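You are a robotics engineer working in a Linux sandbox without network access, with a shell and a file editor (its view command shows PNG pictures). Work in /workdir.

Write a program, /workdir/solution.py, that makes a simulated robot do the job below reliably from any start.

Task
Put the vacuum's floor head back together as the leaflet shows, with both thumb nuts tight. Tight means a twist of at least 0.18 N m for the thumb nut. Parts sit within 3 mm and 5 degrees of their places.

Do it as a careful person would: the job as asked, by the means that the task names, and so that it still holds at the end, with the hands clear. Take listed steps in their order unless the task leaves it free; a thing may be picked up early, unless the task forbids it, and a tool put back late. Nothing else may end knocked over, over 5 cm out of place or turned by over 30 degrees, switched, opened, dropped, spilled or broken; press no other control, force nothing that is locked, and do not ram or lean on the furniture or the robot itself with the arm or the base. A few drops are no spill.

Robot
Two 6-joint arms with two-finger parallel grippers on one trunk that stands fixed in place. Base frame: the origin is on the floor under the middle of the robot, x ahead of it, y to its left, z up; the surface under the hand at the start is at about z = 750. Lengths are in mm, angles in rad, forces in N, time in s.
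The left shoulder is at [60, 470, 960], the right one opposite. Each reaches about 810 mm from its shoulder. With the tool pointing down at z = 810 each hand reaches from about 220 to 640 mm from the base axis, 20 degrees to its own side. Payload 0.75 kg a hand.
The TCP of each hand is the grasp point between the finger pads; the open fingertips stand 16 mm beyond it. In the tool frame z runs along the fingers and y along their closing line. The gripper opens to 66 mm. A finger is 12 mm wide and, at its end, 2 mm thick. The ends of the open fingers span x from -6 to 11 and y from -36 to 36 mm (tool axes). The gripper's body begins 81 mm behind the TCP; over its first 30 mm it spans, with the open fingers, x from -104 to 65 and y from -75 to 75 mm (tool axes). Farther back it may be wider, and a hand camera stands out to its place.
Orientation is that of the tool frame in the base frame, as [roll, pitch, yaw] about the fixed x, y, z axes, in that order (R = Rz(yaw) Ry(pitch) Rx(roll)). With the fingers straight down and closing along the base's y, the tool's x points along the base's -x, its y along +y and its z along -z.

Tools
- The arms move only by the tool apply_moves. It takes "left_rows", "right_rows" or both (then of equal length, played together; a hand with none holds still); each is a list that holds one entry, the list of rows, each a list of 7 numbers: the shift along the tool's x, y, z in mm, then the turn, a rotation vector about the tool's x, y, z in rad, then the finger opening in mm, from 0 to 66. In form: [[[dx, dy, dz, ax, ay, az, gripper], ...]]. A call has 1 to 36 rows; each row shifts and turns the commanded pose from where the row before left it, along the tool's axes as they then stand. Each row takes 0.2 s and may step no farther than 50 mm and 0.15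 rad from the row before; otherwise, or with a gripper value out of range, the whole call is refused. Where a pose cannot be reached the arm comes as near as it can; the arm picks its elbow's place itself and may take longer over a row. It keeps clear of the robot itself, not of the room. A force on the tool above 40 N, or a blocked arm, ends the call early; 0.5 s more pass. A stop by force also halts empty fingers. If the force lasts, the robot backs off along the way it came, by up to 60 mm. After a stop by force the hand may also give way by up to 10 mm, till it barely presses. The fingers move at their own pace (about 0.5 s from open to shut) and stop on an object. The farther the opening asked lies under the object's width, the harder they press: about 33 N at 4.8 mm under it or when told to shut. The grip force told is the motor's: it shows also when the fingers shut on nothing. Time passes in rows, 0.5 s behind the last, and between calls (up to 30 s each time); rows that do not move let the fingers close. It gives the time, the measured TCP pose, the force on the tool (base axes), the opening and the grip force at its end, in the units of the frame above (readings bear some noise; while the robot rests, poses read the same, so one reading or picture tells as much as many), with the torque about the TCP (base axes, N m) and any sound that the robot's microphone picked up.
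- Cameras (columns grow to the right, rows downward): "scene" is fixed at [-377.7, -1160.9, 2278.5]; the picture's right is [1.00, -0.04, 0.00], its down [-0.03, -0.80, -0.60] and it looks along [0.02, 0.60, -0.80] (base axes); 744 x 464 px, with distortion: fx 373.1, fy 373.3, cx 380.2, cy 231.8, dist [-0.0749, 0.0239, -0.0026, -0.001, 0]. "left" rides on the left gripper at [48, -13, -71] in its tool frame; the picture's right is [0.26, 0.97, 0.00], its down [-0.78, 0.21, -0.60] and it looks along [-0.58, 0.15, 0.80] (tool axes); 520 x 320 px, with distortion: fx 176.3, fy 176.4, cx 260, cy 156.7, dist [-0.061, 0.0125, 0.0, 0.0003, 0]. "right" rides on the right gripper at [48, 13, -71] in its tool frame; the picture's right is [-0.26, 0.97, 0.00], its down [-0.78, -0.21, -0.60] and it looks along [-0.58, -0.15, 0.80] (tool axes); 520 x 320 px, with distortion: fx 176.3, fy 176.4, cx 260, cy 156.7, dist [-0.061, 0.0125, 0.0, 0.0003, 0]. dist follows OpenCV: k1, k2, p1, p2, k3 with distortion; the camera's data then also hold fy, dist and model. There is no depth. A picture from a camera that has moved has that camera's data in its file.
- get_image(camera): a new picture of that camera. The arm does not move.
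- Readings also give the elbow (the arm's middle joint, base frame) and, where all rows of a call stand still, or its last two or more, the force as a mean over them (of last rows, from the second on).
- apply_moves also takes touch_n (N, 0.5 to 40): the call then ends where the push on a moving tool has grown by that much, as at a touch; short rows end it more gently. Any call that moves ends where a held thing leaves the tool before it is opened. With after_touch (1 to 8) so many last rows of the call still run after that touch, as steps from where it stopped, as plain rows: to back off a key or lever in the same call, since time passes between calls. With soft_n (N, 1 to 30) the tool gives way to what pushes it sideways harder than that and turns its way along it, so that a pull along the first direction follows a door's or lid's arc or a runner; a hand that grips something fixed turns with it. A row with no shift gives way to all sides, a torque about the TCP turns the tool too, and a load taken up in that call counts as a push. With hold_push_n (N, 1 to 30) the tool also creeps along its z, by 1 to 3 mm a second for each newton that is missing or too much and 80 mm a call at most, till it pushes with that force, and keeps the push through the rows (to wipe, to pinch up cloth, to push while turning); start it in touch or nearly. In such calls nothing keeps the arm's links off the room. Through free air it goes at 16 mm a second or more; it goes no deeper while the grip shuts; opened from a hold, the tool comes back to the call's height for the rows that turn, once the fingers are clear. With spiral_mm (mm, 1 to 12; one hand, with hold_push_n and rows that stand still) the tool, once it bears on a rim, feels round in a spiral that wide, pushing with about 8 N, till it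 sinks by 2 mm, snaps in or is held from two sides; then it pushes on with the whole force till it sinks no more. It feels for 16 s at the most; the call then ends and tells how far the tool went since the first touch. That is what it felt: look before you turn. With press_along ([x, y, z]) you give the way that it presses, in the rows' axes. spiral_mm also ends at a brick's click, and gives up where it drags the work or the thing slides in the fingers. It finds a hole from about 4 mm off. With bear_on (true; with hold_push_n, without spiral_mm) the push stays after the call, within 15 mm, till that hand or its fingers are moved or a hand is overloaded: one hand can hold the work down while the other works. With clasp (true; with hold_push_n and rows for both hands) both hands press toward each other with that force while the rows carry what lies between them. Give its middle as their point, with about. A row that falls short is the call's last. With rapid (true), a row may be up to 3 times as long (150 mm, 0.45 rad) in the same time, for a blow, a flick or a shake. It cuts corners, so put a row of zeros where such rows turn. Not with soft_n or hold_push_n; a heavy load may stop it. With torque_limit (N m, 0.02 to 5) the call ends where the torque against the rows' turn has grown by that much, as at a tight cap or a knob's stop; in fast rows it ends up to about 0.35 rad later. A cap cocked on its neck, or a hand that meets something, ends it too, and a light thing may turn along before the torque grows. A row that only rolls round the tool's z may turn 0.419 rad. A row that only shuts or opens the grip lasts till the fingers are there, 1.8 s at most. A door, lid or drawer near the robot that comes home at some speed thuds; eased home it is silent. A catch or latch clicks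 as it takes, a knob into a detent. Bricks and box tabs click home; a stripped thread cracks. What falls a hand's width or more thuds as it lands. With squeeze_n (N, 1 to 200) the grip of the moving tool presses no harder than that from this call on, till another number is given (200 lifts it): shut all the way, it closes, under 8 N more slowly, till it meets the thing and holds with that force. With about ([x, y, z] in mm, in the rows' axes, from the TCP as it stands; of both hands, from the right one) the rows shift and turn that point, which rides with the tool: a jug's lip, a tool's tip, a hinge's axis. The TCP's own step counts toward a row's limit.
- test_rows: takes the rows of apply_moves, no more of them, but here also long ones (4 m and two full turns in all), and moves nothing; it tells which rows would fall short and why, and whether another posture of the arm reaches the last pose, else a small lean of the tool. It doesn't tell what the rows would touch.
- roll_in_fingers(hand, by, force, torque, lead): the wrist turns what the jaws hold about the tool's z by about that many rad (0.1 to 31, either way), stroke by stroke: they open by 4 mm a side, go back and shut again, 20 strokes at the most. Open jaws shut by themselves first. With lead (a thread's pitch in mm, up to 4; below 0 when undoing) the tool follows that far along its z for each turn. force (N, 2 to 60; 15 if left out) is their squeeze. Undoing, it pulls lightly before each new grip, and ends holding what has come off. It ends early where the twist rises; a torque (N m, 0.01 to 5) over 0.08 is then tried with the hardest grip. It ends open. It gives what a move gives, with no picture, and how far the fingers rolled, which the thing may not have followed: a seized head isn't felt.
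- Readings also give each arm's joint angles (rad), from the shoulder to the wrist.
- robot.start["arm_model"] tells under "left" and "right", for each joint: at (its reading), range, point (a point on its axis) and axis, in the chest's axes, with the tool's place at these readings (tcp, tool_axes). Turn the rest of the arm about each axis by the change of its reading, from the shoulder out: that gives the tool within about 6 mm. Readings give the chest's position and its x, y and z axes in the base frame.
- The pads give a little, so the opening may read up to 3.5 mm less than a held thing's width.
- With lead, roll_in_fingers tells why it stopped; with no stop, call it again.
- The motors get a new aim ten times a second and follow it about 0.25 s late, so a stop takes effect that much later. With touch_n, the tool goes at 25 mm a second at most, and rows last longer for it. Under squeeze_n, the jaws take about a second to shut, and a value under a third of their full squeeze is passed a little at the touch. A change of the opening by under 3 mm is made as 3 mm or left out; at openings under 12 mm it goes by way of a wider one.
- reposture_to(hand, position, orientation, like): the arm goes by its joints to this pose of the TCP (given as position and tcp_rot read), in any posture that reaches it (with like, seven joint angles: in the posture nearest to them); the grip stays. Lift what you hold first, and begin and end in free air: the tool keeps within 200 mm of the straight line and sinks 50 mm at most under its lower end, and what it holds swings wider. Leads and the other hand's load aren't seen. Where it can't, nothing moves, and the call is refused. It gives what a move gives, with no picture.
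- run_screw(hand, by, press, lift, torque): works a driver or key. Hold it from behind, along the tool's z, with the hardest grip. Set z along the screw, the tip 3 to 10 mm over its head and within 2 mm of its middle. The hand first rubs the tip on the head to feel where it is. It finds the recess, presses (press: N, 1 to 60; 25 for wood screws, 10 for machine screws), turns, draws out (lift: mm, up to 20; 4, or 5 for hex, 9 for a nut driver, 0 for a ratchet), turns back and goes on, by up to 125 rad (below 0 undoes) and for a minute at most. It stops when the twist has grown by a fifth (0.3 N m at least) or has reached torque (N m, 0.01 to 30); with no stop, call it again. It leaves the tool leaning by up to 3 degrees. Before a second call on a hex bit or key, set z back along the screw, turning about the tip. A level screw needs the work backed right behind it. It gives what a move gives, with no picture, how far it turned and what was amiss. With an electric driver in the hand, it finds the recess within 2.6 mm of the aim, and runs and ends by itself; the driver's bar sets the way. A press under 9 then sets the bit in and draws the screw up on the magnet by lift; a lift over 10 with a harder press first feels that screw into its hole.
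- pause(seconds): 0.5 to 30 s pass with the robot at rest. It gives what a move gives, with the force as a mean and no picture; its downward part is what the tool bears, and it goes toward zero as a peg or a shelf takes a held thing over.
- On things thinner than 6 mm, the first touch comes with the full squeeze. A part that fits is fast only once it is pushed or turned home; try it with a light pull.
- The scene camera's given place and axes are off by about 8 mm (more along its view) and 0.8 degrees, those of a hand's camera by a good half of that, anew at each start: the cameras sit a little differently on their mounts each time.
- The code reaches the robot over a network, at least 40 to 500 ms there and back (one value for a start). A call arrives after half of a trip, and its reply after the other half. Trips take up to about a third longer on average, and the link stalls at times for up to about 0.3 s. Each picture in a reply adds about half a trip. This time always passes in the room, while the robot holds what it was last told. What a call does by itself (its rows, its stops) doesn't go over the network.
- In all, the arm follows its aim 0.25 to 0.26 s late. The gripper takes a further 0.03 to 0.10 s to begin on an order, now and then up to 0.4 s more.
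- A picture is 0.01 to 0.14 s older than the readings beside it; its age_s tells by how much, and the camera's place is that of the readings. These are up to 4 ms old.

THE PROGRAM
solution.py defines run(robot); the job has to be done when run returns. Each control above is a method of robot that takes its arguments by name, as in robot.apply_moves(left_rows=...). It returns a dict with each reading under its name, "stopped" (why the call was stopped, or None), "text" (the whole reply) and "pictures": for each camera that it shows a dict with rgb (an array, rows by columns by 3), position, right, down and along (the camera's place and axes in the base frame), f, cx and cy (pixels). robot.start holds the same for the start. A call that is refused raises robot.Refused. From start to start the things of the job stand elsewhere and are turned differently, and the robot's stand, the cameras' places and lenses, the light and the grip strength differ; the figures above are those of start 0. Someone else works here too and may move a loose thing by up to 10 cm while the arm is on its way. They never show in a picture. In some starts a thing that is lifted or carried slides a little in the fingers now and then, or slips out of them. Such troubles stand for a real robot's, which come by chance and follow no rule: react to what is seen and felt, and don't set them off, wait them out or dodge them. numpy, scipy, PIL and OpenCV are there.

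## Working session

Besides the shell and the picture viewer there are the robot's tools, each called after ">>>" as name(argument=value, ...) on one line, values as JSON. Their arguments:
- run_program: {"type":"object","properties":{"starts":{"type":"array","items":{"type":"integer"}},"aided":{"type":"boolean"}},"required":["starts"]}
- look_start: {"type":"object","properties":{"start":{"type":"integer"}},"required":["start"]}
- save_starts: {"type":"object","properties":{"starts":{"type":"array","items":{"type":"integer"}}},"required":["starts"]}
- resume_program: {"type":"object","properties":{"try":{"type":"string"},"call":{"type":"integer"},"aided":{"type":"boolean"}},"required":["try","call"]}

Start 0 reads:
clock: 0.0
left_position: [359.3, 213.8, 1030.5]
left_tcp_rot: [3.128, -0.017, 3.139]
left_ft_force: [0.1, -0.5, 0.8]
left_torque: [0.0, -0.01, -0.04]
left_grip_width: 65.9
left_grasp_force: 0.1
left_joint angles: [0.709, 0.134, 0.0, 1.501, 0.0, 1.529, 0.705]
left_elbow: [134.9, 406.2, 1249.1]
right_position: [341.9, -80.2, 975.4]
right_tcp_rot: [-3.122, -0.012, -3.136]
right_ft_force: [-0.5, 1.2, 1.0]
right_torque: [-0.03, 0.01, 0.04]
right_grip_width: 65.9
right_grasp_force: 0.1
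right_joint angles: [0.944, 0.461, 0.0, 1.201, 0.0, 1.503, 0.939]
right_elbow: [169.0, -319.0, 1202.0]
chest position: [0.1, -0.0, 960.0]
chest axes: [[1.0, 0.0, 0.0], [0.0, 1.0, 0.0], [0.0, 0.0, 1.0]]
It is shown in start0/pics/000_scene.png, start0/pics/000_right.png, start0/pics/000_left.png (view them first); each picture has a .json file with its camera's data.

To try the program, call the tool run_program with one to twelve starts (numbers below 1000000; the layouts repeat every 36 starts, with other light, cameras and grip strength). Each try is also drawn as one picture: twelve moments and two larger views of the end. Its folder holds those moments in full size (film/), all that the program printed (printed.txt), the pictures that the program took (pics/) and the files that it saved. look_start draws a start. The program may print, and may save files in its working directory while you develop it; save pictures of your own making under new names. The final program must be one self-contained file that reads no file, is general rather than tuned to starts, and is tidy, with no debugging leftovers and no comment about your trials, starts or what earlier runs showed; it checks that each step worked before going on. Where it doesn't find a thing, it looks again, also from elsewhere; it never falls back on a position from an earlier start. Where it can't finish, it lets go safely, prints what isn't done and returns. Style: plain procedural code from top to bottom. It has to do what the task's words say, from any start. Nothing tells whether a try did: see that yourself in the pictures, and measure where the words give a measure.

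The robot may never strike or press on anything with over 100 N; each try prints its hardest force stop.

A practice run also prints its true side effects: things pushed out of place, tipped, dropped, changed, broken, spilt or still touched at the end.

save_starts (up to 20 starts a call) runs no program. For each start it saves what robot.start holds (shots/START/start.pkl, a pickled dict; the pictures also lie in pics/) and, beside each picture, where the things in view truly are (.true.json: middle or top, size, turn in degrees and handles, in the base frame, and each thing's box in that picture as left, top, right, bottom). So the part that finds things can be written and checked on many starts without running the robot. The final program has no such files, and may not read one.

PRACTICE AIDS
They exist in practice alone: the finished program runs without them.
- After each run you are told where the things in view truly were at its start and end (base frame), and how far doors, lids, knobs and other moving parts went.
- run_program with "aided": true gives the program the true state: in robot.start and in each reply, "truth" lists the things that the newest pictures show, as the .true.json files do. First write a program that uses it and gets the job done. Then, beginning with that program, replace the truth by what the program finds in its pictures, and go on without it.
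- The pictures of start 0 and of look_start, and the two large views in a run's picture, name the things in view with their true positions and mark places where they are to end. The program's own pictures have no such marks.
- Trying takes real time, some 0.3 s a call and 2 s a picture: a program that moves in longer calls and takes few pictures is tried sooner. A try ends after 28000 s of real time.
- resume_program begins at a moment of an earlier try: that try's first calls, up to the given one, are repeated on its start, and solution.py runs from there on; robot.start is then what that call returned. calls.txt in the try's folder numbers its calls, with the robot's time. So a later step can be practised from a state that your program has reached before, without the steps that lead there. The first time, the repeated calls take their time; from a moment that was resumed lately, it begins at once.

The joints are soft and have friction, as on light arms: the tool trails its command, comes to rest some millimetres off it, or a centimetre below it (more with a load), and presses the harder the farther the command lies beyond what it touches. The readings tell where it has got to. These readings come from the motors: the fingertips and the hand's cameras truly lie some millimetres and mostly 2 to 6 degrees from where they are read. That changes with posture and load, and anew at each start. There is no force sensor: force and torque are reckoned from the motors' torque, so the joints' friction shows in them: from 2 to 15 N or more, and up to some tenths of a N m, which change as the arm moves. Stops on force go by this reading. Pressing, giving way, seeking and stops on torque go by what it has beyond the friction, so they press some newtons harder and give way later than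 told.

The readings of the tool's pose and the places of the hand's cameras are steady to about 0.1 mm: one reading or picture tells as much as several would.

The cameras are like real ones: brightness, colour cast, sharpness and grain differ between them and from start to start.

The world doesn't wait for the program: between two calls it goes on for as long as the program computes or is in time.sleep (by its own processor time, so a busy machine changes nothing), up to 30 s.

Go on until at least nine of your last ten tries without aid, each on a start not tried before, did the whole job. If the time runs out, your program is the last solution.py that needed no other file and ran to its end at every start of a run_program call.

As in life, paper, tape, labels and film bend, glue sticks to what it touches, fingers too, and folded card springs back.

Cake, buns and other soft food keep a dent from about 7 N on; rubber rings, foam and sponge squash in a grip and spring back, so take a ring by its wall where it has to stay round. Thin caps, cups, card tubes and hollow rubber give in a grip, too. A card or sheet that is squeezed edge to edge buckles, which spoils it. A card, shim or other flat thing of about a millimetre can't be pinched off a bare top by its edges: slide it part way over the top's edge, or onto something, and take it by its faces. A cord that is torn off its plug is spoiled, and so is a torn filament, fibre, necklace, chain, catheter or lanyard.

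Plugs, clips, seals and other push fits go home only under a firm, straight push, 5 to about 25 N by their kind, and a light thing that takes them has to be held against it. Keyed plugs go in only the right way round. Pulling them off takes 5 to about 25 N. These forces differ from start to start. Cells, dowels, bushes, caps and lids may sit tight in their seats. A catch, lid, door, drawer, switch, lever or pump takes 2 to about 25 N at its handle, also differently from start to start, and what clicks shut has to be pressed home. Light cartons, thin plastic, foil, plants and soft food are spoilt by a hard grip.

```bash
cd /workdir; ls -laR . | head -50; cat start0/pics/*.json; nproc; free -g
```

```text
.:
total 16
drwxr-xr-x  4 agent agent 4096 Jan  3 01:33 .
drwxr-xr-x 22 root  root  4096 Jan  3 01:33 ..
drwxr-xr-x  2 agent agent 4096 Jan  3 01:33 pics
drwxr-xr-x  3 agent agent 4096 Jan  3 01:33 start0

./pics:
total 8
drwxr-xr-x 2 agent agent 4096 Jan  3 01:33 .
drwxr-xr-x 4 agent agent 4096 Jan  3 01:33 ..

./start0:
total 12
drwxr-xr-x 3 agent agent 4096 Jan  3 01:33 .
drwxr-xr-x 4 agent agent 4096 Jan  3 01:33 ..
drwxr-xr-x 2 agent agent 4096 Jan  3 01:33 pics

./start0/pics:
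total 1032
drwxr-xr-x 2 agent agent   4096 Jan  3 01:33 .
drwxr-xr-x 3 agent agent   4096 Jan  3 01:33 ..
-rw-r--r-- 1 agent agent    268 Jan  1  1970 000_left.json
-rw-r--r-- 1 agent agent 251197 Jan  1  1970 000_left.png
-rw-r--r-- 1 agent agent    272 Jan  1  1970 000_right.json
-rw-r--r-- 1 agent agent 218766 Jan  1  1970 000_right.png
-rw-r--r-- 1 agent agent    277 Jan  1  1970 000_scene.json
-rw-r--r-- 1 agent agent 559195 Jan  1  1970 000_scene.png
{"position": [313.3, 201.4, 1102.3], "right": [-0.2544, 0.967, 0.0171], "down": [0.7851, 0.1961, 0.5875], "along": [0.5648, 0.1629, -0.8091], "f": 176.3, "cx": 260.0, "cy": 156.7, "fy": 176.4, "dist": [-0.061, 0.0125, 0.0, 0.0003, 0], "model": "radial", "age_s": 0.02}{"position": [294.3, -66.0, 1047.2], "right": [0.2503, 0.9679, -0.0213], "down": [0.7832, -0.1895, 0.5922], "along": [0.5692, -0.1648, -0.8054], "f": 176.3, "cx": 260.0, "cy": 156.7, "fy": 176.4, "dist": [-0.061, 0.0125, 0.0, 0.0003, 0], "model": "radial", "age_s": 0.023}{"position": [-377.7, -1160.9, 2278.5], "right": [0.9992, -0.0411, 0.0], "down": [-0.0329, -0.801, -0.5977], "along": [0.0246, 0.5972, -0.8017], "f": 373.1, "cx": 380.2, "cy": 231.8, "fy": 373.3, "dist": [-0.0749, 0.0239, -0.0026, -0.001, 0], "model": "radial", "age_s": 0.032}2
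               total        used        free      shared  buff/cache   available
Mem:               3           0           3           0           0           3
Swap:              0           0           0
```

View /workdir/start0/pics/000_scene.png

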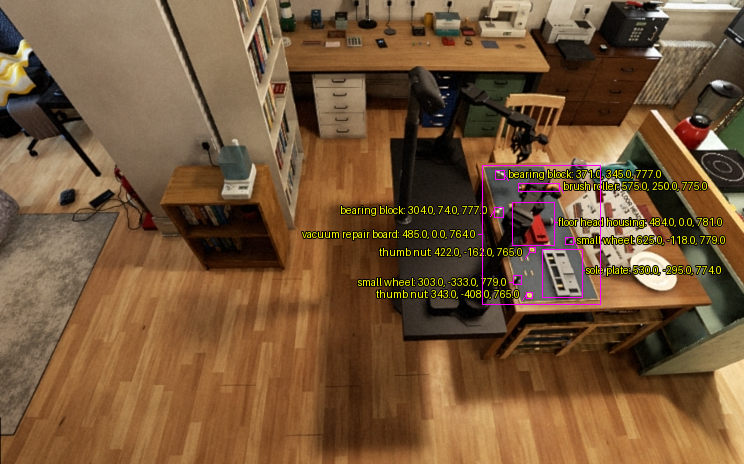

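View /workdir/start0/pics/000_right.png

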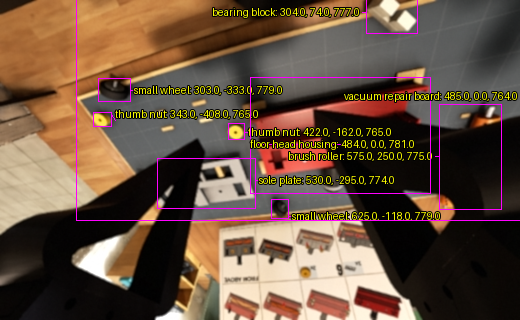

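View /workdir/start0/pics/000_left.png

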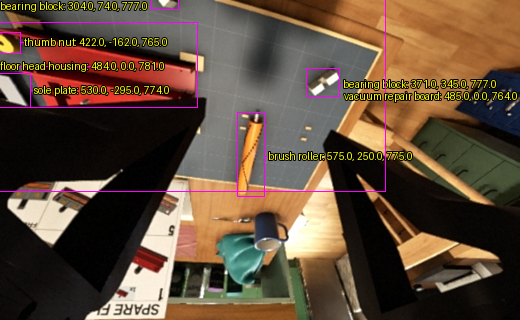

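>>> save_starts(starts=[0,1,2,3,4,5,6,7,8,9,10,11,12,13,14,15,16,17,18,19])

```text
shots/0: start.pkl, pics/000_scene.true.json, pics/000_right.true.json, pics/000_left.true.json
shots/1: start.pkl, pics/000_scene.true.json, pics/000_right.true.json, pics/000_left.true.json
shots/2: start.pkl, pics/000_scene.true.json, pics/000_right.true.json, pics/000_left.true.json
shots/3: start.pkl, pics/000_scene.true.json, pics/000_right.true.json, pics/000_left.true.json
shots/4: start.pkl, pics/000_scene.true.json, pics/000_right.true.json, pics/000_left.true.json
shots/5: start.pkl, pics/000_scene.true.json, pics/000_right.true.json, pics/000_left.true.json
shots/6: start.pkl, pics/000_scene.true.json, pics/000_right.true.json, pics/000_left.true.json
shots/7: start.pkl, pics/000_scene.true.json, pics/000_right.true.json, pics/000_left.true.json
shots/8: start.pkl, pics/000_scene.true.json, pics/000_right.true.json, pics/000_left.true.json
shots/9: start.pkl, pics/000_scene.true.json, pics/000_right.true.json, pics/000_left.true.json
shots/10: start.pkl, pics/000_scene.true.json, pics/000_right.true.json, pics/000_left.true.json
shots/11: start.pkl, pics/000_scene.true.json, pics/000_right.true.json, pics/000_left.true.json
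shots/12: start.pkl, pics/000_scene.true.json, pics/000_right.true.json, pics/000_left.true.json
shots/13: start.pkl, pics/000_scene.true.json, pics/000_right.true.json, pics/000_left.true.json
shots/14: start.pkl, pics/000_scene.true.json, pics/000_right.true.json, pics/000_left.true.json
shots/15: start.pkl, pics/000_scene.true.json, pics/000_right.true.json, pics/000_left.true.json
shots/16: start.pkl, pics/000_scene.true.json, pics/000_right.true.json, pics/000_left.true.json
shots/17: start.pkl, pics/000_scene.true.json, pics/000_right.true.json, pics/000_left.true.json
shots/18: start.pkl, pics/000_scene.true.json, pics/000_right.true.json, pics/000_left.true.json
shots/19: start.pkl, pics/000_scene.true.json, pics/000_right.true.json, pics/000_left.true.json
```

>>> look_start(start=1)

```text
clock: 0.0
left_position: [306.7, 176.9, 1083.2]
left_tcp_rot: [3.124, -0.014, 3.14]
left_ft_force: [0.1, -0.8, 0.5]
left_torque: [-0.02, -0.01, -0.03]
left_grip_width: 66.0
left_grasp_force: 0.0
left_joint angles: [0.871, 0.099, 0.0, 1.37, 0.0, 1.695, 0.869]
left_elbow: [117.1, 402.0, 1252.9]
right_position: [280.0, -69.6, 1061.4]
right_tcp_rot: [-3.122, -0.011, -3.136]
right_ft_force: [-0.3, -0.4, 0.2]
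right_torque: [-0.03, 0.03, 0.0]
right_grip_width: 66.0
right_grasp_force: 0.0
right_joint angles: [1.068, 0.372, 0.0, 1.054, 0.0, 1.738, 1.063]
right_elbow: [138.9, -326.2, 1217.8]
chest position: [-0.1, -0.1, 960.1]
chest axes: [[1.0, 0.0, 0.0], [0.0, 1.0, 0.0], [0.0, 0.0, 1.0]]
pictures: runs/002_start1/pics/000_scene.png, runs/002_start1/pics/000_right.png, runs/002_start1/pics/000_left.png
```

```bash
cd /workdir; ls -R shots/0 runs; cat shots/0/pics/000_scene.true.json; python3 -c "
import pickle
d=pickle.load(open('shots/0/start.pkl','rb'))
for k,v in d.items():
    if k=='pictures':
        for c,p in v.items(): print(c,{a:(b if a!='rgb' else b.shape) for a,b in p.items()})
    else: print(k,repr(v))
"; python3 -V; pip list 2>/dev/null
```

```text
runs:
002_start1

runs/002_start1:
pics

runs/002_start1/pics:
000_left.json
000_left.png
000_right.json
000_right.png
000_scene.json
000_scene.png

shots/0:
pics
start.pkl

shots/0/pics:
000_left.json
000_left.png
000_left.true.json
000_right.json
000_right.png
000_right.true.json
000_scene.json
000_scene.png
000_scene.true.json
{"time_s": 0.0, "things": [{"name": "bearing block", "centre": [371.0, 345.0, 777.0], "size": [12.0, 47.0, 36.0], "yaw": 52.0, "tilt": 0, "foot_top_z": [759.0, 795.0], "box": [495, 170, 504, 179]}, {"name": "small wheel", "centre": [303.0, -333.0, 779.0], "size": [32.0, 40.0, 40.0], "yaw": -46.0, "tilt": 0, "foot_top_z": [759.0, 799.0], "box": [513, 275, 521, 284]}, {"name": "bearing block", "centre": [304.0, 74.0, 777.0], "size": [12.0, 47.0, 36.0], "yaw": 138.0, "tilt": 0, "foot_top_z": [759.0, 795.0], "box": [494, 207, 503, 217]}, {"name": "small wheel", "centre": [625.0, -118.0, 779.0], "size": [32.0, 40.0, 40.0], "yaw": 130.0, "tilt": 0, "foot_top_z": [759.0, 799.0], "box": [565, 237, 573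, 244]}, {"name": "brush roller", "centre": [575.0, 250.0, 775.0], "size": [240.0, 31.0, 31.0], "yaw": -178.0, "tilt": 0, "foot_top_z": [759.0, 790.0], "box": [518, 183, 559, 191]}, {"name": "sole plate", "centre": [530.0, -295.0, 774.0], "size": [250.0, 120.0, 15.0], "yaw": -90.0, "tilt": 0, "foot_top_z": [767.0, 782.0], "box": [542, 249, 582, 297]}, {"name": "thumb nut", "centre": [343.0, -408.0, 765.0], "size": [26.0, 26.0, 12.0], "yaw": -4.0, "tilt": 0, "foot_top_z": [759.0, 771.0], "box": [526, 292, 532, 298]}, {"name": "thumb nut", "centre": [422.0, -162.0, 765.0], "size": [26.0, 26.0, 12.0], "yaw": 165.0, "tilt": 0, "foot_top_z": [759.0, 771.0], "box": [529, 247, 535, 252]}, {"name": "floor head housing", "centre": [484.0, 0.0, 781.0], "size": [250.0, 183.0, 45.0], "yaw": -90.0, "tilt": 0, "foot_top_z": [759.0, 804.0], "box": [512, 202, 554, 245]}, {"name": "vacuum repair board", "centre": [485.0, 0.0, 764.0], "size": [880.0, 380.0, 28.0], "yaw": -90.0, "tilt": 0, "foot_top_z": [750.0, 778.0], "box": [482, 165, 600, 304]}]}stopped None
text 'clock: 0.0\nleft_position: [359.3, 213.8, 1030.5]\nleft_tcp_rot: [3.128, -0.017, 3.139]\nleft_ft_force: [0.1, -0.5, 0.8]\nleft_torque: [0.0, -0.01, -0.04]\nleft_grip_width: 65.9\nleft_grasp_force: 0.1\nleft_joint angles: [0.709, 0.134, 0.0, 1.501, 0.0, 1.529, 0.705]\nleft_elbow: [134.9, 406.2, 1249.1]\nright_position: [341.9, -80.2, 975.4]\nright_tcp_rot: [-3.122, -0.012, -3.136]\nright_ft_force: [-0.5, 1.2, 1.0]\nright_torque: [-0.03, 0.01, 0.04]\nright_grip_width: 65.9\nright_grasp_force: 0.1\nright_joint angles: [0.944, 0.461, 0.0, 1.201, 0.0, 1.503, 0.939]\nright_elbow: [169.0, -319.0, 1202.0]\nchest position: [0.1, -0.0, 960.0]\nchest axes: [[1.0, 0.0, 0.0], [0.0, 1.0, 0.0], [0.0, 0.0, 1.0]]'
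clock 0.0
left_position [359.3, 213.8, 1030.5]
left_tcp_rot [3.128, -0.017, 3.139]
left_ft_force [0.1, -0.5, 0.8]
left_torque [0.0, -0.01, -0.04]
left_grip_width 65.9
left_grasp_force 0.1
left_joint angles [0.709, 0.134, 0.0, 1.501, 0.0, 1.529, 0.705]
left_elbow [134.9, 406.2, 1249.1]
right_position [341.9, -80.2, 975.4]
right_tcp_rot [-3.122, -0.012, -3.136]
right_ft_force [-0.5, 1.2, 1.0]
right_torque [-0.03, 0.01, 0.04]
right_grip_width 65.9
right_grasp_force 0.1
right_joint angles [0.944, 0.461, 0.0, 1.201, 0.0, 1.503, 0.939]
right_elbow [169.0, -319.0, 1202.0]
chest position [0.1, -0.0, 960.0]
chest axes [[1.0, 0.0, 0.0], [0.0, 1.0, 0.0], [0.0, 0.0, 1.0]]
scene {'position': array([ -377.7, -1160.9,  2278.5]), 'right': array([ 0.9992, -0.0411,  0.    ]), 'down': array([-0.0329, -0.801 , -0.5977]), 'along': array([ 0.0246,  0.5972, -0.8017]), 'f': 373.1, 'cx': 380.2, 'cy': 231.8, 'fy': 373.3, 'dist': array([-0.0749,  0.0239, -0.0026, -0.001 ,  0.    ]), 'model': 'radial', 'age_s': 0.032, 'rgb': (464, 744, 3)}
right {'position': array([ 294.3,  -66. , 1047.2]), 'right': array([ 0.2503,  0.9679, -0.0213]), 'down': array([ 0.7832, -0.1895,  0.5922]), 'along': array([ 0.5692, -0.1648, -0.8054]), 'f': 176.3, 'cx': 260.0, 'cy': 156.7, 'fy': 176.4, 'dist': array([-0.061 ,  0.0125,  0.    ,  0.0003,  0.    ]), 'model': 'radial', 'age_s': 0.023, 'rgb': (320, 520, 3)}
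left {'position': array([ 313.3,  201.4, 1102.3]), 'right': array([-0.2544,  0.967 ,  0.0171]), 'down': array([0.7851, 0.1961, 0.5875]), 'along': array([ 0.5648,  0.1629, -0.8091]), 'f': 176.3, 'cx': 260.0, 'cy': 156.7, 'fy': 176.4, 'dist': array([-0.061 ,  0.0125,  0.    ,  0.0003,  0.    ]), 'model': 'radial', 'age_s': 0.02, 'rgb': (320, 520, 3)}
arm_model {'left': {'at': [0.70791, 0.13422, 0.0, 1.50063, 0.00052, 1.52926, 0.70546], 'range': [[-3.05433, 3.05433], [-1.81514, 1.22173], [0.0, 0.0], [0.03491, 3.10669], [-3.05433, 3.05433], [-1.8326, 2.19911], [-3.05433, 3.05433]], 'point': [[60.0, 470.0, -48.0], [60.0, 470.0, 0.0], [60.0, 470.0, 0.0], [135.3, 405.5, 289.3], [287.0, 275.8, 276.5], [362.8, 210.9, 270.1], [361.0, 212.4, 165.4]], 'axis': [[0.0, 0.0, -1.0], [0.6502, 0.7598, 0.0], [0.0, 0.0, 0.0], [0.6502, 0.7598, 0.0], [-0.7582, 0.6489, 0.0641], [0.6502, 0.7598, -0.0005], [0.0175, -0.0143, 0.9997]], 'slides': [False, False, False, False, False, False, False], 'tcp': [359.4, 213.7, 70.4], 'tool_axes': [[-0.9999, 0.0015, 0.0168], [0.0017, 0.9999, 0.0143], [-0.0168, 0.0143, -0.9998]]}, 'right': {'at': [0.94492, 0.46059, 0.0, 1.20061, -0.00052, 1.50308, 0.93846], 'range': [[-3.05433, 3.05433], [-1.81514, 1.22173], [0.0, 0.0], [0.03491, 3.10669], [-3.05433, 3.05433], [-1.8326, 2.19911], [-3.05433, 3.05433]], 'point': [[60.0, -470.0, -48.1], [60.0, -470.0, 0.0], [60.0, -470.0, 0.0], [169.3, -318.7, 242.3], [286.0, -157.3, 224.2], [344.4, -76.5, 215.2], [343.0, -78.5, 110.5]], 'axis': [[0.0, 0.0, 1.0], [-0.8105, 0.5857, 0.0], [0.0, 0.0, 0.0], [-0.8105, 0.5857, 0.0], [0.5834, 0.8072, -0.0902], [-0.8105, 0.5857, -0.0005], [-0.0128, -0.0187, -0.9997]], 'slides': [False, False, False, False, False, False, False], 'tcp': [341.9, -80.3, 15.5], 'tool_axes': [[-0.9999, -0.0056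, 0.0122], [-0.0059, 0.9998, -0.0186], [-0.0121, -0.0187, -0.9998]]}}
Python 3.13.15
```

View /workdir/runs/002_start1/pics/000_scene.png

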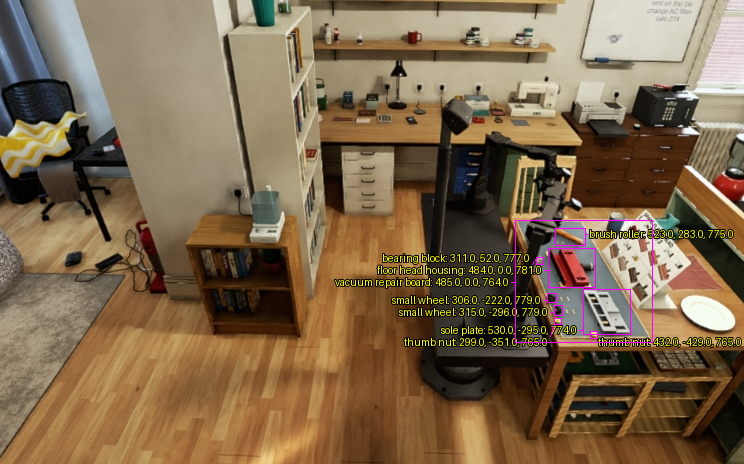

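```bash
cd /workdir; cat > tab.py <<'E'
import json,glob,sys,pickle
for s in range(36):
    seen={}
    try:
        for c in ['scene','left','right']:
            for t in json.load(open(f'shots/{s}/pics/000_{c}.true.json'))['things']:
                seen[(t['name'],tuple(t['centre']))]=t
    except FileNotFoundError: continue
    d=pickle.load(open(f'shots/{s}/start.pkl','rb'))
    print('start',s,d['left_position'],d['right_position'],d['chest position'],d['pictures']['scene']['position'],d['pictures']['scene']['f'],d['pictures']['left']['f'],d['pictures']['right']['f'])
    for k in sorted(seen):
        t=seen[k];print('   ',t['name'],t['centre'],t['size'],t['yaw'],t['tilt'],{a:b for a,b in t.items() if a not in('name','centre','size','yaw','tilt','box','foot_top_z')} or '')
E
python3 tab.py; python3 -c "import cv2,scipy,numpy;print(cv2.__version__,scipy.__version__,numpy.__version__)"; python3 -c "import matplotlib" ; python3 -c "import torch"; python3 -c "import numba"; which gcc g++ cc
```

```text
start 0 [359.3, 213.8, 1030.5] [341.9, -80.2, 975.4] [0.1, -0.0, 960.0] [ -377.7 -1160.9  2278.5] 373.1 176.3 176.3
    bearing block [304.0, 74.0, 777.0] [12.0, 47.0, 36.0] 138.0 0 
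    bearing block [371.0, 345.0, 777.0] [12.0, 47.0, 36.0] 52.0 0 
    brush roller [575.0, 250.0, 775.0] [240.0, 31.0, 31.0] -178.0 0 
    floor head housing [484.0, 0.0, 781.0] [250.0, 183.0, 45.0] -90.0 0 
    small wheel [303.0, -333.0, 779.0] [32.0, 40.0, 40.0] -46.0 0 
    small wheel [625.0, -118.0, 779.0] [32.0, 40.0, 40.0] 130.0 0 
    sole plate [530.0, -295.0, 774.0] [250.0, 120.0, 15.0] -90.0 0 
    thumb nut [343.0, -408.0, 765.0] [26.0, 26.0, 12.0] -4.0 0 
    thumb nut [422.0, -162.0, 765.0] [26.0, 26.0, 12.0] 165.0 0 
    vacuum repair board [485.0, 0.0, 764.0] [880.0, 380.0, 28.0] -90.0 0 
start 1 [306.7, 176.9, 1083.2] [280.0, -69.6, 1061.4] [-0.1, -0.1, 960.1] [ -427.4 -1726.   2179.7] 457.2 176.3 176.3
    bearing block [311.0, 52.0, 777.0] [12.0, 47.0, 36.0] 84.0 0 
    bearing block [325.0, 236.0, 777.0] [12.0, 47.0, 36.0] 177.0 0 
    brush roller [523.0, 283.0, 775.0] [240.0, 31.0, 31.0] 132.0 0 
    floor head housing [484.0, 0.0, 781.0] [250.0, 183.0, 45.0] -90.0 0 
    small wheel [306.0, -222.0, 779.0] [32.0, 40.0, 40.0] -131.0 0 
    small wheel [315.0, -296.0, 779.0] [32.0, 40.0, 40.0] 13.0 0 
    sole plate [530.0, -295.0, 774.0] [250.0, 120.0, 15.0] -90.0 0 
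    thumb nut [299.0, -351.0, 765.0] [26.0, 26.0, 12.0] 62.0 0 
    thumb nut [432.0, -429.0, 765.0] [26.0, 26.0, 12.0] 55.0 0 
    vacuum repair board [485.0, 0.0, 764.0] [880.0, 380.0, 28.0] -90.0 0 
start 2 [354.5, 221.3, 1033.0] [339.4, -95.0, 1008.9] [-0.0, -0.2, 960.0] [ -307.7 -1286.7  2185.3] 378.1 176.3 176.3
    bearing block [282.0, 94.0, 768.0] [12.0, 47.0, 36.0] 12.0 0 
    bearing block [341.0, 284.0, 777.0] [12.0, 47.0, 36.0] -90.0 0 
    brush roller [460.0, 235.0, 775.0] [240.0, 31.0, 31.0] 178.0 0 
    floor head housing [484.0, -50.0, 781.0] [250.0, 183.0, 45.0] -90.0 0 
    small wheel [344.0, -390.0, 779.0] [32.0, 40.0, 40.0] 57.0 0 
    small wheel [409.0, -262.0, 779.0] [32.0, 40.0, 40.0] 46.0 0 
    sole plate [572.0, -345.0, 772.0] [250.0, 120.0, 15.0] -109.0 2 
    thumb nut [318.0, -308.0, 765.0] [26.0, 26.0, 12.0] -152.0 0 
    thumb nut [358.0, -190.0, 765.0] [26.0, 26.0, 12.0] -143.0 0 
    vacuum repair board [485.0, -50.0, 764.0] [880.0, 380.0, 28.0] -90.0 0 
start 3 [392.4, 289.9, 1023.8] [346.9, -58.5, 997.0] [0.2, 0.0, 959.9] [  -33.6 -1385.8  1892.9] 386.6 176.3 176.3
    bearing block [371.0, 125.0, 777.0] [12.0, 47.0, 36.0] 129.0 0 
    bearing block [402.0, 336.0, 777.0] [12.0, 47.0, 36.0] 68.0 0 
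    brush roller [580.0, 270.0, 775.0] [240.0, 31.0, 31.0] -16.0 0 
    floor head housing [534.0, 0.0, 781.0] [250.0, 183.0, 45.0] -90.0 0 
    small wheel [362.0, -208.0, 779.0] [32.0, 40.0, 40.0] -9.0 0 
    small wheel [372.0, 28.0, 779.0] [32.0, 40.0, 40.0] 52.0 0 
    sole plate [580.0, -295.0, 774.0] [250.0, 120.0, 15.0] -90.0 0 
    thumb nut [364.0, -156.0, 765.0] [26.0, 26.0, 12.0] -123.0 0 
    thumb nut [655.0, -135.0, 765.0] [26.0, 26.0, 12.0] 64.0 0 
    vacuum repair board [535.0, 0.0, 764.0] [880.0, 380.0, 28.0] -90.0 0 
start 4 [305.2, 180.7, 1065.3] [346.1, -64.7, 975.1] [-0.1, 0.1, 960.0] [ -334.5 -1572.1  1633. ] 380.6 176.3 176.3
    bearing block [313.0, 188.0, 777.0] [12.0, 47.0, 36.0] 29.0 0 
    bearing block [346.0, 14.0, 777.0] [12.0, 47.0, 36.0] 178.0 0 
    brush roller [435.0, 286.0, 775.0] [240.0, 31.0, 31.0] -47.0 9 
    floor head housing [484.0, 50.0, 781.0] [250.0, 183.0, 45.0] -90.0 0 
    small wheel [347.0, -99.0, 779.0] [32.0, 40.0, 40.0] 139.0 0 
    small wheel [369.0, -382.0, 779.0] [32.0, 40.0, 40.0] 124.0 0 
    sole plate [530.0, -245.0, 774.0] [250.0, 120.0, 15.0] -90.0 0 
    thumb nut [379.0, -309.0, 765.0] [26.0, 26.0, 12.0] -61.0 0 
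    thumb nut [432.0, -207.0, 765.0] [26.0, 26.0, 12.0] -180.0 0 
    vacuum repair board [485.0, 50.0, 764.0] [880.0, 380.0, 28.0] -90.0 0 
start 5 [352.0, 225.9, 1027.1] [341.6, -83.0, 975.5] [0.0, 0.1, 960.0] [ -155.9 -1154.6  2153.7] 386.1 176.3 176.3
    bearing block [331.0, 259.0, 777.0] [12.0, 47.0, 36.0] 29.0 0 
    bearing block [334.0, 101.0, 777.0] [12.0, 47.0, 36.0] 29.0 0 
    brush roller [519.0, 425.0, 775.0] [240.0, 31.0, 31.0] 134.0 0 
    floor head housing [484.0, 50.0, 781.0] [250.0, 183.0, 45.0] -90.0 0 
    small wheel [411.0, -172.0, 779.0] [32.0, 40.0, 40.0] 33.0 0 
    small wheel [624.0, -260.0, 779.0] [32.0, 40.0, 40.0] 165.0 0 
    sole plate [530.0, -245.0, 774.0] [250.0, 120.0, 15.0] -90.0 0 
    thumb nut [289.0, -285.0, 761.0] [26.0, 26.0, 12.0] 151.0 43 
    thumb nut [300.0, -347.0, 765.0] [26.0, 26.0, 12.0] 138.0 0 
    vacuum repair board [485.0, 50.0, 764.0] [880.0, 380.0, 28.0] -90.0 0 
start 6 [397.7, 444.8, 1049.3] [285.0, -39.0, 1056.5] [0.1, 0.0, 959.8] [ -438.1 -1085.5  2318.5] 381.5 176.3 176.3
    bearing block [388.0, 339.0, 777.0] [12.0, 47.0, 36.0] 164.0 0 
    bearing block [408.0, 406.0, 777.0] [12.0, 47.0, 36.0] -176.0 0 
    brush roller [579.0, 298.0, 775.0] [240.0, 31.0, 31.0] -50.0 0 
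    floor head housing [534.0, 50.0, 781.0] [250.0, 183.0, 45.0] -90.0 0 
    small wheel [397.0, 88.0, 779.0] [32.0, 40.0, 40.0] 155.0 0 
    small wheel [477.0, -290.0, 779.0] [32.0, 40.0, 40.0] -13.0 0 
    sole plate [580.0, -245.0, 774.0] [250.0, 120.0, 15.0] -90.0 0 
    thumb nut [335.0, -303.0, 759.0] [26.0, 26.0, 12.0] 66.0 25 
    thumb nut [451.0, -367.0, 765.0] [26.0, 26.0, 12.0] -31.0 0 
    vacuum repair board [535.0, 50.0, 764.0] [880.0, 380.0, 28.0] -90.0 0 
start 7 [365.5, 261.2, 1070.6] [345.0, -62.3, 975.0] [0.0, 0.0, 959.9] [-1362.7 -1036.   2310.3] 343.3 176.3 176.3
    bearing block [305.0, 268.0, 777.0] [12.0, 47.0, 36.0] 28.0 0 
    bearing block [316.0, -16.0, 777.0] [12.0, 47.0, 36.0] 124.0 0 
    brush roller [525.0, 320.0, 775.0] [240.0, 31.0, 31.0] 62.0 0 
    floor head housing [484.0, -50.0, 781.0] [250.0, 183.0, 45.0] -90.0 0 
    small wheel [313.0, -399.0, 779.0] [32.0, 40.0, 40.0] -134.0 0 
    small wheel [343.0, -163.0, 779.0] [32.0, 40.0, 40.0] -93.0 0 
    sole plate [600.0, -341.0, 766.0] [250.0, 120.0, 15.0] -88.0 0 
    thumb nut [338.0, -217.0, 765.0] [26.0, 26.0, 12.0] 163.0 0 
    thumb nut [619.0, -184.0, 765.0] [26.0, 26.0, 12.0] 15.0 0 
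    vacuum repair board [485.0, -50.0, 764.0] [880.0, 380.0, 28.0] -90.0 0 
start 8 [352.4, 410.3, 1014.2] [350.2, -7.6, 973.8] [0.1, 0.1, 960.2] [ -243.1 -1299.5  2023.8] 380.1 176.3 176.3
    bearing block [304.0, 347.0, 777.0] [12.0, 47.0, 36.0] -151.0 0 
    bearing block [366.0, 327.0, 777.0] [12.0, 47.0, 36.0] 132.0 0 
    brush roller [567.0, 378.0, 775.0] [240.0, 31.0, 31.0] 70.0 0 
    floor head housing [484.0, 50.0, 781.0] [250.0, 183.0, 45.0] -90.0 0 
    small wheel [306.0, -287.0, 779.0] [32.0, 40.0, 40.0] -164.0 0 
    small wheel [318.0, 24.0, 779.0] [32.0, 40.0, 40.0] -115.0 0 
    sole plate [530.0, -245.0, 774.0] [250.0, 120.0, 15.0] -90.0 0 
    thumb nut [286.0, -162.0, 760.0] [26.0, 26.0, 12.0] -131.0 33 
    thumb nut [371.0, -204.0, 765.0] [26.0, 26.0, 12.0] -167.0 0 
    vacuum repair board [485.0, 50.0, 764.0] [880.0, 380.0, 28.0] -90.0 0 
start 9 [293.2, 198.7, 1092.9] [349.2, -30.2, 974.4] [-0.0, 0.1, 960.0] [ -509.3 -1261.4  2146.4] 365.2 176.3 176.3
    bearing block [302.0, 108.0, 777.0] [12.0, 47.0, 36.0] 93.0 0 
    bearing block [303.0, 265.0, 777.0] [12.0, 47.0, 36.0] -102.0 0 
    brush roller [550.0, 408.0, 775.0] [240.0, 31.0, 31.0] 97.0 0 
    floor head housing [484.0, 50.0, 781.0] [250.0, 183.0, 45.0] -90.0 0 
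    floor head leaflet [780.0, 0.0, 883.0] [420.0, 193.0, 265.0] -90.0 0 
    small wheel [314.0, -300.0, 779.0] [32.0, 40.0, 40.0] 66.0 0 
    small wheel [399.0, -111.0, 779.0] [32.0, 40.0, 40.0] -175.0 0 
    sole plate [530.0, -245.0, 774.0] [250.0, 120.0, 15.0] -90.0 0 
    thumb nut [399.0, -377.0, 765.0] [26.0, 26.0, 12.0] -113.0 0 
    thumb nut [431.0, -164.0, 765.0] [26.0, 26.0, 12.0] 54.0 0 
    vacuum repair board [485.0, 50.0, 764.0] [880.0, 380.0, 28.0] -90.0 0 
start 10 [350.2, 229.5, 1080.2] [346.4, -58.5, 1019.0] [0.0, 0.2, 960.0] [-1404.  -1309.5  2030.1] 355.3 176.3 176.3
    bearing block [310.0, 78.0, 777.0] [12.0, 47.0, 36.0] 147.0 0 
    bearing block [359.0, 286.0, 777.0] [12.0, 47.0, 36.0] -168.0 0 
    brush roller [380.0, 295.0, 775.0] [240.0, 31.0, 31.0] 102.0 67 
    floor head housing [484.0, -50.0, 781.0] [250.0, 183.0, 45.0] -90.0 0 
    small wheel [309.0, -390.0, 779.0] [32.0, 40.0, 40.0] -117.0 0 
    small wheel [356.0, -455.0, 779.0] [32.0, 40.0, 40.0] -1.0 0 
    sole plate [530.0, -345.0, 774.0] [250.0, 120.0, 15.0] -90.0 0 
    thumb nut [616.0, -157.0, 765.0] [26.0, 26.0, 12.0] 29.0 0 
    thumb nut [621.0, -208.0, 765.0] [26.0, 26.0, 12.0] 9.0 0 
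    vacuum repair board [485.0, -50.0, 764.0] [880.0, 380.0, 28.0] -90.0 0 
start 11 [336.8, 248.2, 1097.7] [388.1, -150.8, 975.8] [0.1, -0.1, 960.0] [ -176.  -1388.9  1877.9] 396.0 176.3 176.3
    bearing block [321.0, -33.0, 777.0] [12.0, 47.0, 36.0] 57.0 0 
    bearing block [342.0, 64.0, 777.0] [12.0, 47.0, 36.0] 11.0 0 
    brush roller [430.0, 401.0, 775.0] [240.0, 31.0, 31.0] -118.0 0 
    floor head housing [483.0, 50.0, 781.0] [250.0, 183.0, 45.0] -90.0 0 
    floor head leaflet [787.0, -10.0, 883.0] [420.0, 193.0, 265.0] -92.0 0 
    small wheel [425.0, -118.0, 779.0] [32.0, 40.0, 40.0] -28.0 0 
    small wheel [615.0, -42.0, 779.0] [32.0, 40.0, 40.0] -173.0 0 
    sole plate [530.0, -245.0, 774.0] [250.0, 120.0, 15.0] -90.0 0 
    thumb nut [289.0, -228.0, 762.0] [26.0, 26.0, 12.0] 115.0 43 
    thumb nut [375.0, -378.0, 765.0] [26.0, 26.0, 12.0] -147.0 0 
    vacuum repair board [485.0, 50.0, 764.0] [880.0, 380.0, 28.0] -90.0 0 
start 12 [347.5, 402.1, 1054.3] [350.0, -8.3, 974.1] [0.1, 0.2, 959.9] [ -214.4 -1051.8  2289.8] 395.4 176.3 176.3
    bearing block [313.0, 197.0, 777.0] [12.0, 47.0, 36.0] -72.0 0 
    bearing block [357.0, 337.0, 777.0] [12.0, 47.0, 36.0] 61.0 0 
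    brush roller [538.0, 452.0, 775.0] [240.0, 31.0, 31.0] -173.0 0 
    floor head housing [483.0, 100.0, 781.0] [250.0, 183.0, 45.0] -90.0 0 
    floor head leaflet [780.0, 50.0, 883.0] [420.0, 193.0, 265.0] -90.0 0 
    small wheel [341.0, 140.0, 779.0] [32.0, 40.0, 40.0] -123.0 0 
    small wheel [394.0, -88.0, 779.0] [32.0, 40.0, 40.0] -122.0 0 
    sole plate [617.0, -257.0, 769.0] [250.0, 120.0, 15.0] -10.0 3 
    thumb nut [355.0, -222.0, 765.0] [26.0, 26.0, 12.0] -15.0 0 
    thumb nut [396.0, -143.0, 765.0] [26.0, 26.0, 12.0] -20.0 0 
    vacuum repair board [485.0, 100.0, 764.0] [880.0, 380.0, 28.0] -90.0 0 
start 13 [301.9, 186.7, 1094.0] [337.5, -100.3, 976.0] [0.1, -0.1, 960.0] [ -730.5 -1456.6  1939.6] 366.4 176.3 176.3
    bearing block [321.0, 227.0, 777.0] [12.0, 47.0, 36.0] 107.0 0 
    bearing block [363.0, 122.0, 777.0] [12.0, 47.0, 36.0] -180.0 0 
    brush roller [583.0, 351.0, 775.0] [240.0, 31.0, 31.0] -156.0 0 
    floor head housing [484.0, 50.0, 781.0] [250.0, 183.0, 45.0] -90.0 0 
    small wheel [417.0, -313.0, 779.0] [32.0, 40.0, 40.0] 0.0 0 
    small wheel [433.0, -138.0, 779.0] [32.0, 40.0, 40.0] 176.0 0 
    sole plate [530.0, -245.0, 774.0] [250.0, 120.0, 15.0] -90.0 0 
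    thumb nut [304.0, -98.0, 765.0] [26.0, 26.0, 12.0] 82.0 0 
    thumb nut [330.0, -396.0, 761.0] [26.0, 26.0, 12.0] 163.0 44 
    vacuum repair board [485.0, 50.0, 764.0] [880.0, 380.0, 28.0] -90.0 0 
start 14 [410.6, 403.0, 1014.6] [348.4, -43.1, 998.2] [-0.0, -0.1, 959.9] [  -13.5 -1591.6  1376. ] 407.1 176.3 176.3
    bearing block [346.0, 176.0, 777.0] [12.0, 47.0, 36.0] 82.0 0 
    bearing block [392.0, 240.0, 777.0] [12.0, 47.0, 36.0] -177.0 0 
    brush roller [667.0, 386.0, 775.0] [240.0, 31.0, 31.0] 106.0 21 
    floor head housing [534.0, 50.0, 781.0] [250.0, 183.0, 45.0] -90.0 0 
    small wheel [373.0, -29.0, 779.0] [32.0, 40.0, 40.0] 179.0 0 
    small wheel [387.0, -381.0, 779.0] [32.0, 40.0, 40.0] 153.0 0 
    sole plate [580.0, -245.0, 774.0] [250.0, 120.0, 15.0] -90.0 0 
    thumb nut [468.0, -144.0, 765.0] [26.0, 26.0, 12.0] 108.0 0 
    thumb nut [686.0, -183.0, 765.0] [26.0, 26.0, 12.0] -128.0 0 
    vacuum repair board [535.0, 50.0, 764.0] [880.0, 380.0, 28.0] -90.0 0 
start 15 [313.9, 164.2, 1077.0] [317.6, -154.2, 1021.4] [0.1, 0.1, 959.9] [ -937.5 -1190.2  2326.6] 357.7 176.3 176.3
    bearing block [303.0, 176.0, 777.0] [12.0, 47.0, 36.0] 27.0 0 
    bearing block [348.0, 2.0, 777.0] [12.0, 47.0, 36.0] -127.0 0 
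    brush roller [561.0, 275.0, 775.0] [240.0, 31.0, 31.0] 131.0 0 
    floor head housing [484.0, -50.0, 781.0] [250.0, 183.0, 45.0] -90.0 0 
    small wheel [380.0, -468.0, 779.0] [32.0, 40.0, 40.0] -83.0 0 
    small wheel [425.0, -340.0, 779.0] [32.0, 40.0, 40.0] -9.0 0 
    sole plate [530.0, -345.0, 774.0] [250.0, 120.0, 15.0] -90.0 0 
    thumb nut [306.0, -167.0, 765.0] [26.0, 26.0, 12.0] 80.0 0 
    thumb nut [341.0, -324.0, 765.0] [26.0, 26.0, 12.0] 75.0 0 
    vacuum repair board [485.0, -50.0, 764.0] [880.0, 380.0, 28.0] -90.0 0 
start 16 [335.8, 249.2, 1047.6] [345.1, -64.1, 975.1] [0.0, -0.1, 960.2] [ -775.9 -1210.1  2249. ] 359.9 176.3 176.3
    bearing block [315.0, 3.0, 777.0] [12.0, 47.0, 36.0] 179.0 0 
    bearing block [376.0, 221.0, 777.0] [12.0, 47.0, 36.0] -50.0 0 
    brush roller [584.0, 457.0, 775.0] [240.0, 31.0, 31.0] 119.0 67 
    floor head housing [483.0, 50.0, 781.0] [250.0, 183.0, 45.0] -90.0 0 
    small wheel [301.0, 87.0, 779.0] [32.0, 40.0, 40.0] -58.0 0 
    small wheel [306.0, -292.0, 779.0] [32.0, 40.0, 40.0] -2.0 0 
    sole plate [572.0, -290.0, 774.0] [250.0, 120.0, 15.0] -94.0 0 
    thumb nut [304.0, -193.0, 765.0] [26.0, 26.0, 12.0] 162.0 0 
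    thumb nut [366.0, -286.0, 765.0] [26.0, 26.0, 12.0] 83.0 0 
    vacuum repair board [485.0, 50.0, 764.0] [880.0, 380.0, 28.0] -90.0 0 
start 17 [451.3, 331.1, 997.7] [339.8, -91.2, 975.3] [-0.0, 0.1, 959.9] [  138.4 -1509.   1245.7] 404.0 176.3 176.3
    bearing block [403.0, 13.0, 777.0] [12.0, 47.0, 36.0] -155.0 0 
    bearing block [471.0, 277.0, 777.0] [12.0, 47.0, 36.0] -16.0 0 
    brush roller [624.0, 402.0, 775.0] [240.0, 31.0, 31.0] -18.0 0 
    floor head housing [584.0, 100.0, 781.0] [250.0, 183.0, 45.0] -90.0 0 
    small wheel [412.0, -268.0, 779.0] [32.0, 40.0, 40.0] -6.0 0 
    small wheel [428.0, 151.0, 779.0] [32.0, 40.0, 40.0] 42.0 0 
    sole plate [630.0, -195.0, 774.0] [250.0, 120.0, 15.0] -90.0 0 
    thumb nut [499.0, -236.0, 765.0] [26.0, 26.0, 12.0] 73.0 0 
    thumb nut [719.0, -157.0, 765.0] [26.0, 26.0, 12.0] 109.0 0 
    vacuum repair board [585.0, 100.0, 764.0] [880.0, 380.0, 28.0] -90.0 0 
start 18 [314.6, 162.6, 1061.2] [342.9, -79.1, 1038.1] [-0.1, 0.2, 960.1] [-1240.5 -1254.3  2180.5] 352.0 176.3 176.3
    bearing block [351.0, 33.0, 777.0] [12.0, 47.0, 36.0] -64.0 0 
    bearing block [361.0, 181.0, 777.0] [12.0, 47.0, 36.0] 85.0 0 
    brush roller [534.0, 277.0, 775.0] [240.0, 31.0, 31.0] -17.0 0 
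    floor head housing [484.0, -50.0, 781.0] [250.0, 183.0, 45.0] -90.0 0 
    small wheel [364.0, -233.0, 779.0] [32.0, 40.0, 40.0] -1.0 0 
    small wheel [432.0, -258.0, 779.0] [32.0, 40.0, 40.0] 160.0 0 
    sole plate [582.0, -351.0, 775.0] [250.0, 120.0, 15.0] -82.0 7 
    thumb nut [289.0, -246.0, 762.0] [26.0, 26.0, 12.0] -64.0 42 
    thumb nut [289.0, -105.0, 761.0] [26.0, 26.0, 12.0] 104.0 44 
    vacuum repair board [485.0, -50.0, 764.0] [880.0, 380.0, 28.0] -90.0 0 
start 19 [368.6, 196.2, 1034.2] [277.2, -80.4, 1055.1] [0.1, 0.0, 959.8] [ -147.6 -1607.8  1612.2] 396.2 176.3 176.3
    bearing block [305.0, 218.0, 777.0] [12.0, 47.0, 36.0] 121.0 0 
    bearing block [349.0, 130.0, 777.0] [12.0, 47.0, 36.0] -32.0 0 
    brush roller [572.0, 226.0, 775.0] [240.0, 31.0, 31.0] 24.0 0 
    floor head housing [484.0, -50.0, 781.0] [250.0, 183.0, 45.0] -90.0 0 
    small wheel [346.0, -160.0, 779.0] [32.0, 40.0, 40.0] 38.0 0 
    small wheel [429.0, -365.0, 779.0] [32.0, 40.0, 40.0] -95.0 0 
    sole plate [530.0, -345.0, 774.0] [250.0, 120.0, 15.0] -90.0 0 
    thumb nut [328.0, -321.0, 765.0] [26.0, 26.0, 12.0] -4.0 0 
    thumb nut [347.0, -445.0, 765.0] [26.0, 26.0, 12.0] 81.0 0 
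    vacuum repair board [485.0, -50.0, 764.0] [880.0, 380.0, 28.0] -90.0 0 
4.12.0 1.16.1 2.3.5Traceback (most recent call last):
  File "<string>", line 1, in <module>
    import matplotlib
ModuleNotFoundError: No module named 'matplotlib'
Traceback (most recent call last):
  File "<string>", line 1, in <module>
    import torch
ModuleNotFoundError: No module named 'torch'
Traceback (most recent call last):
  File "<string>", line 1, in <module>
    import numba
ModuleNotFoundError: No module named 'numba'
which: no gcc in (/usr/local/sbin:/usr/local/bin:/usr/sbin:/usr/bin:/sbin:/bin)
which: no g++ in (/usr/local/sbin:/usr/local/bin:/usr/sbin:/usr/bin:/sbin:/bin)
which: no cc in (/usr/local/sbin:/usr/local/bin:/usr/sbin:/usr/bin:/sbin:/bin)
```

>>> save_starts(starts=[20,21,22,23,24,25,26,27,28,29,30,31,32,33,34,35])

```text
shots/20: start.pkl, pics/000_scene.true.json, pics/000_right.true.json, pics/000_left.true.json
shots/21: start.pkl, pics/000_scene.true.json, pics/000_right.true.json, pics/000_left.true.json
shots/22: start.pkl, pics/000_scene.true.json, pics/000_right.true.json, pics/000_left.true.json
shots/23: start.pkl, pics/000_scene.true.json, pics/000_right.true.json, pics/000_left.true.json
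shots/24: start.pkl, pics/000_scene.true.json, pics/000_right.true.json, pics/000_left.true.json
shots/25: start.pkl, pics/000_scene.true.json, pics/000_right.true.json, pics/000_left.true.json
shots/26: start.pkl, pics/000_scene.true.json, pics/000_right.true.json, pics/000_left.true.json
shots/27: start.pkl, pics/000_scene.true.json, pics/000_right.true.json, pics/000_left.true.json
shots/28: start.pkl, pics/000_scene.true.json, pics/000_right.true.json, pics/000_left.true.json
shots/29: start.pkl, pics/000_scene.true.json, pics/000_right.true.json, pics/000_left.true.json
shots/30: start.pkl, pics/000_scene.true.json, pics/000_right.true.json, pics/000_left.true.json
shots/31: start.pkl, pics/000_scene.true.json, pics/000_right.true.json, pics/000_left.true.json
shots/32: start.pkl, pics/000_scene.true.json, pics/000_right.true.json, pics/000_left.true.json
shots/33: start.pkl, pics/000_scene.true.json, pics/000_right.true.json, pics/000_left.true.json
shots/34: start.pkl, pics/000_scene.true.json, pics/000_right.true.json, pics/000_left.true.json
shots/35: start.pkl, pics/000_scene.true.json, pics/000_right.true.json, pics/000_left.true.json
```

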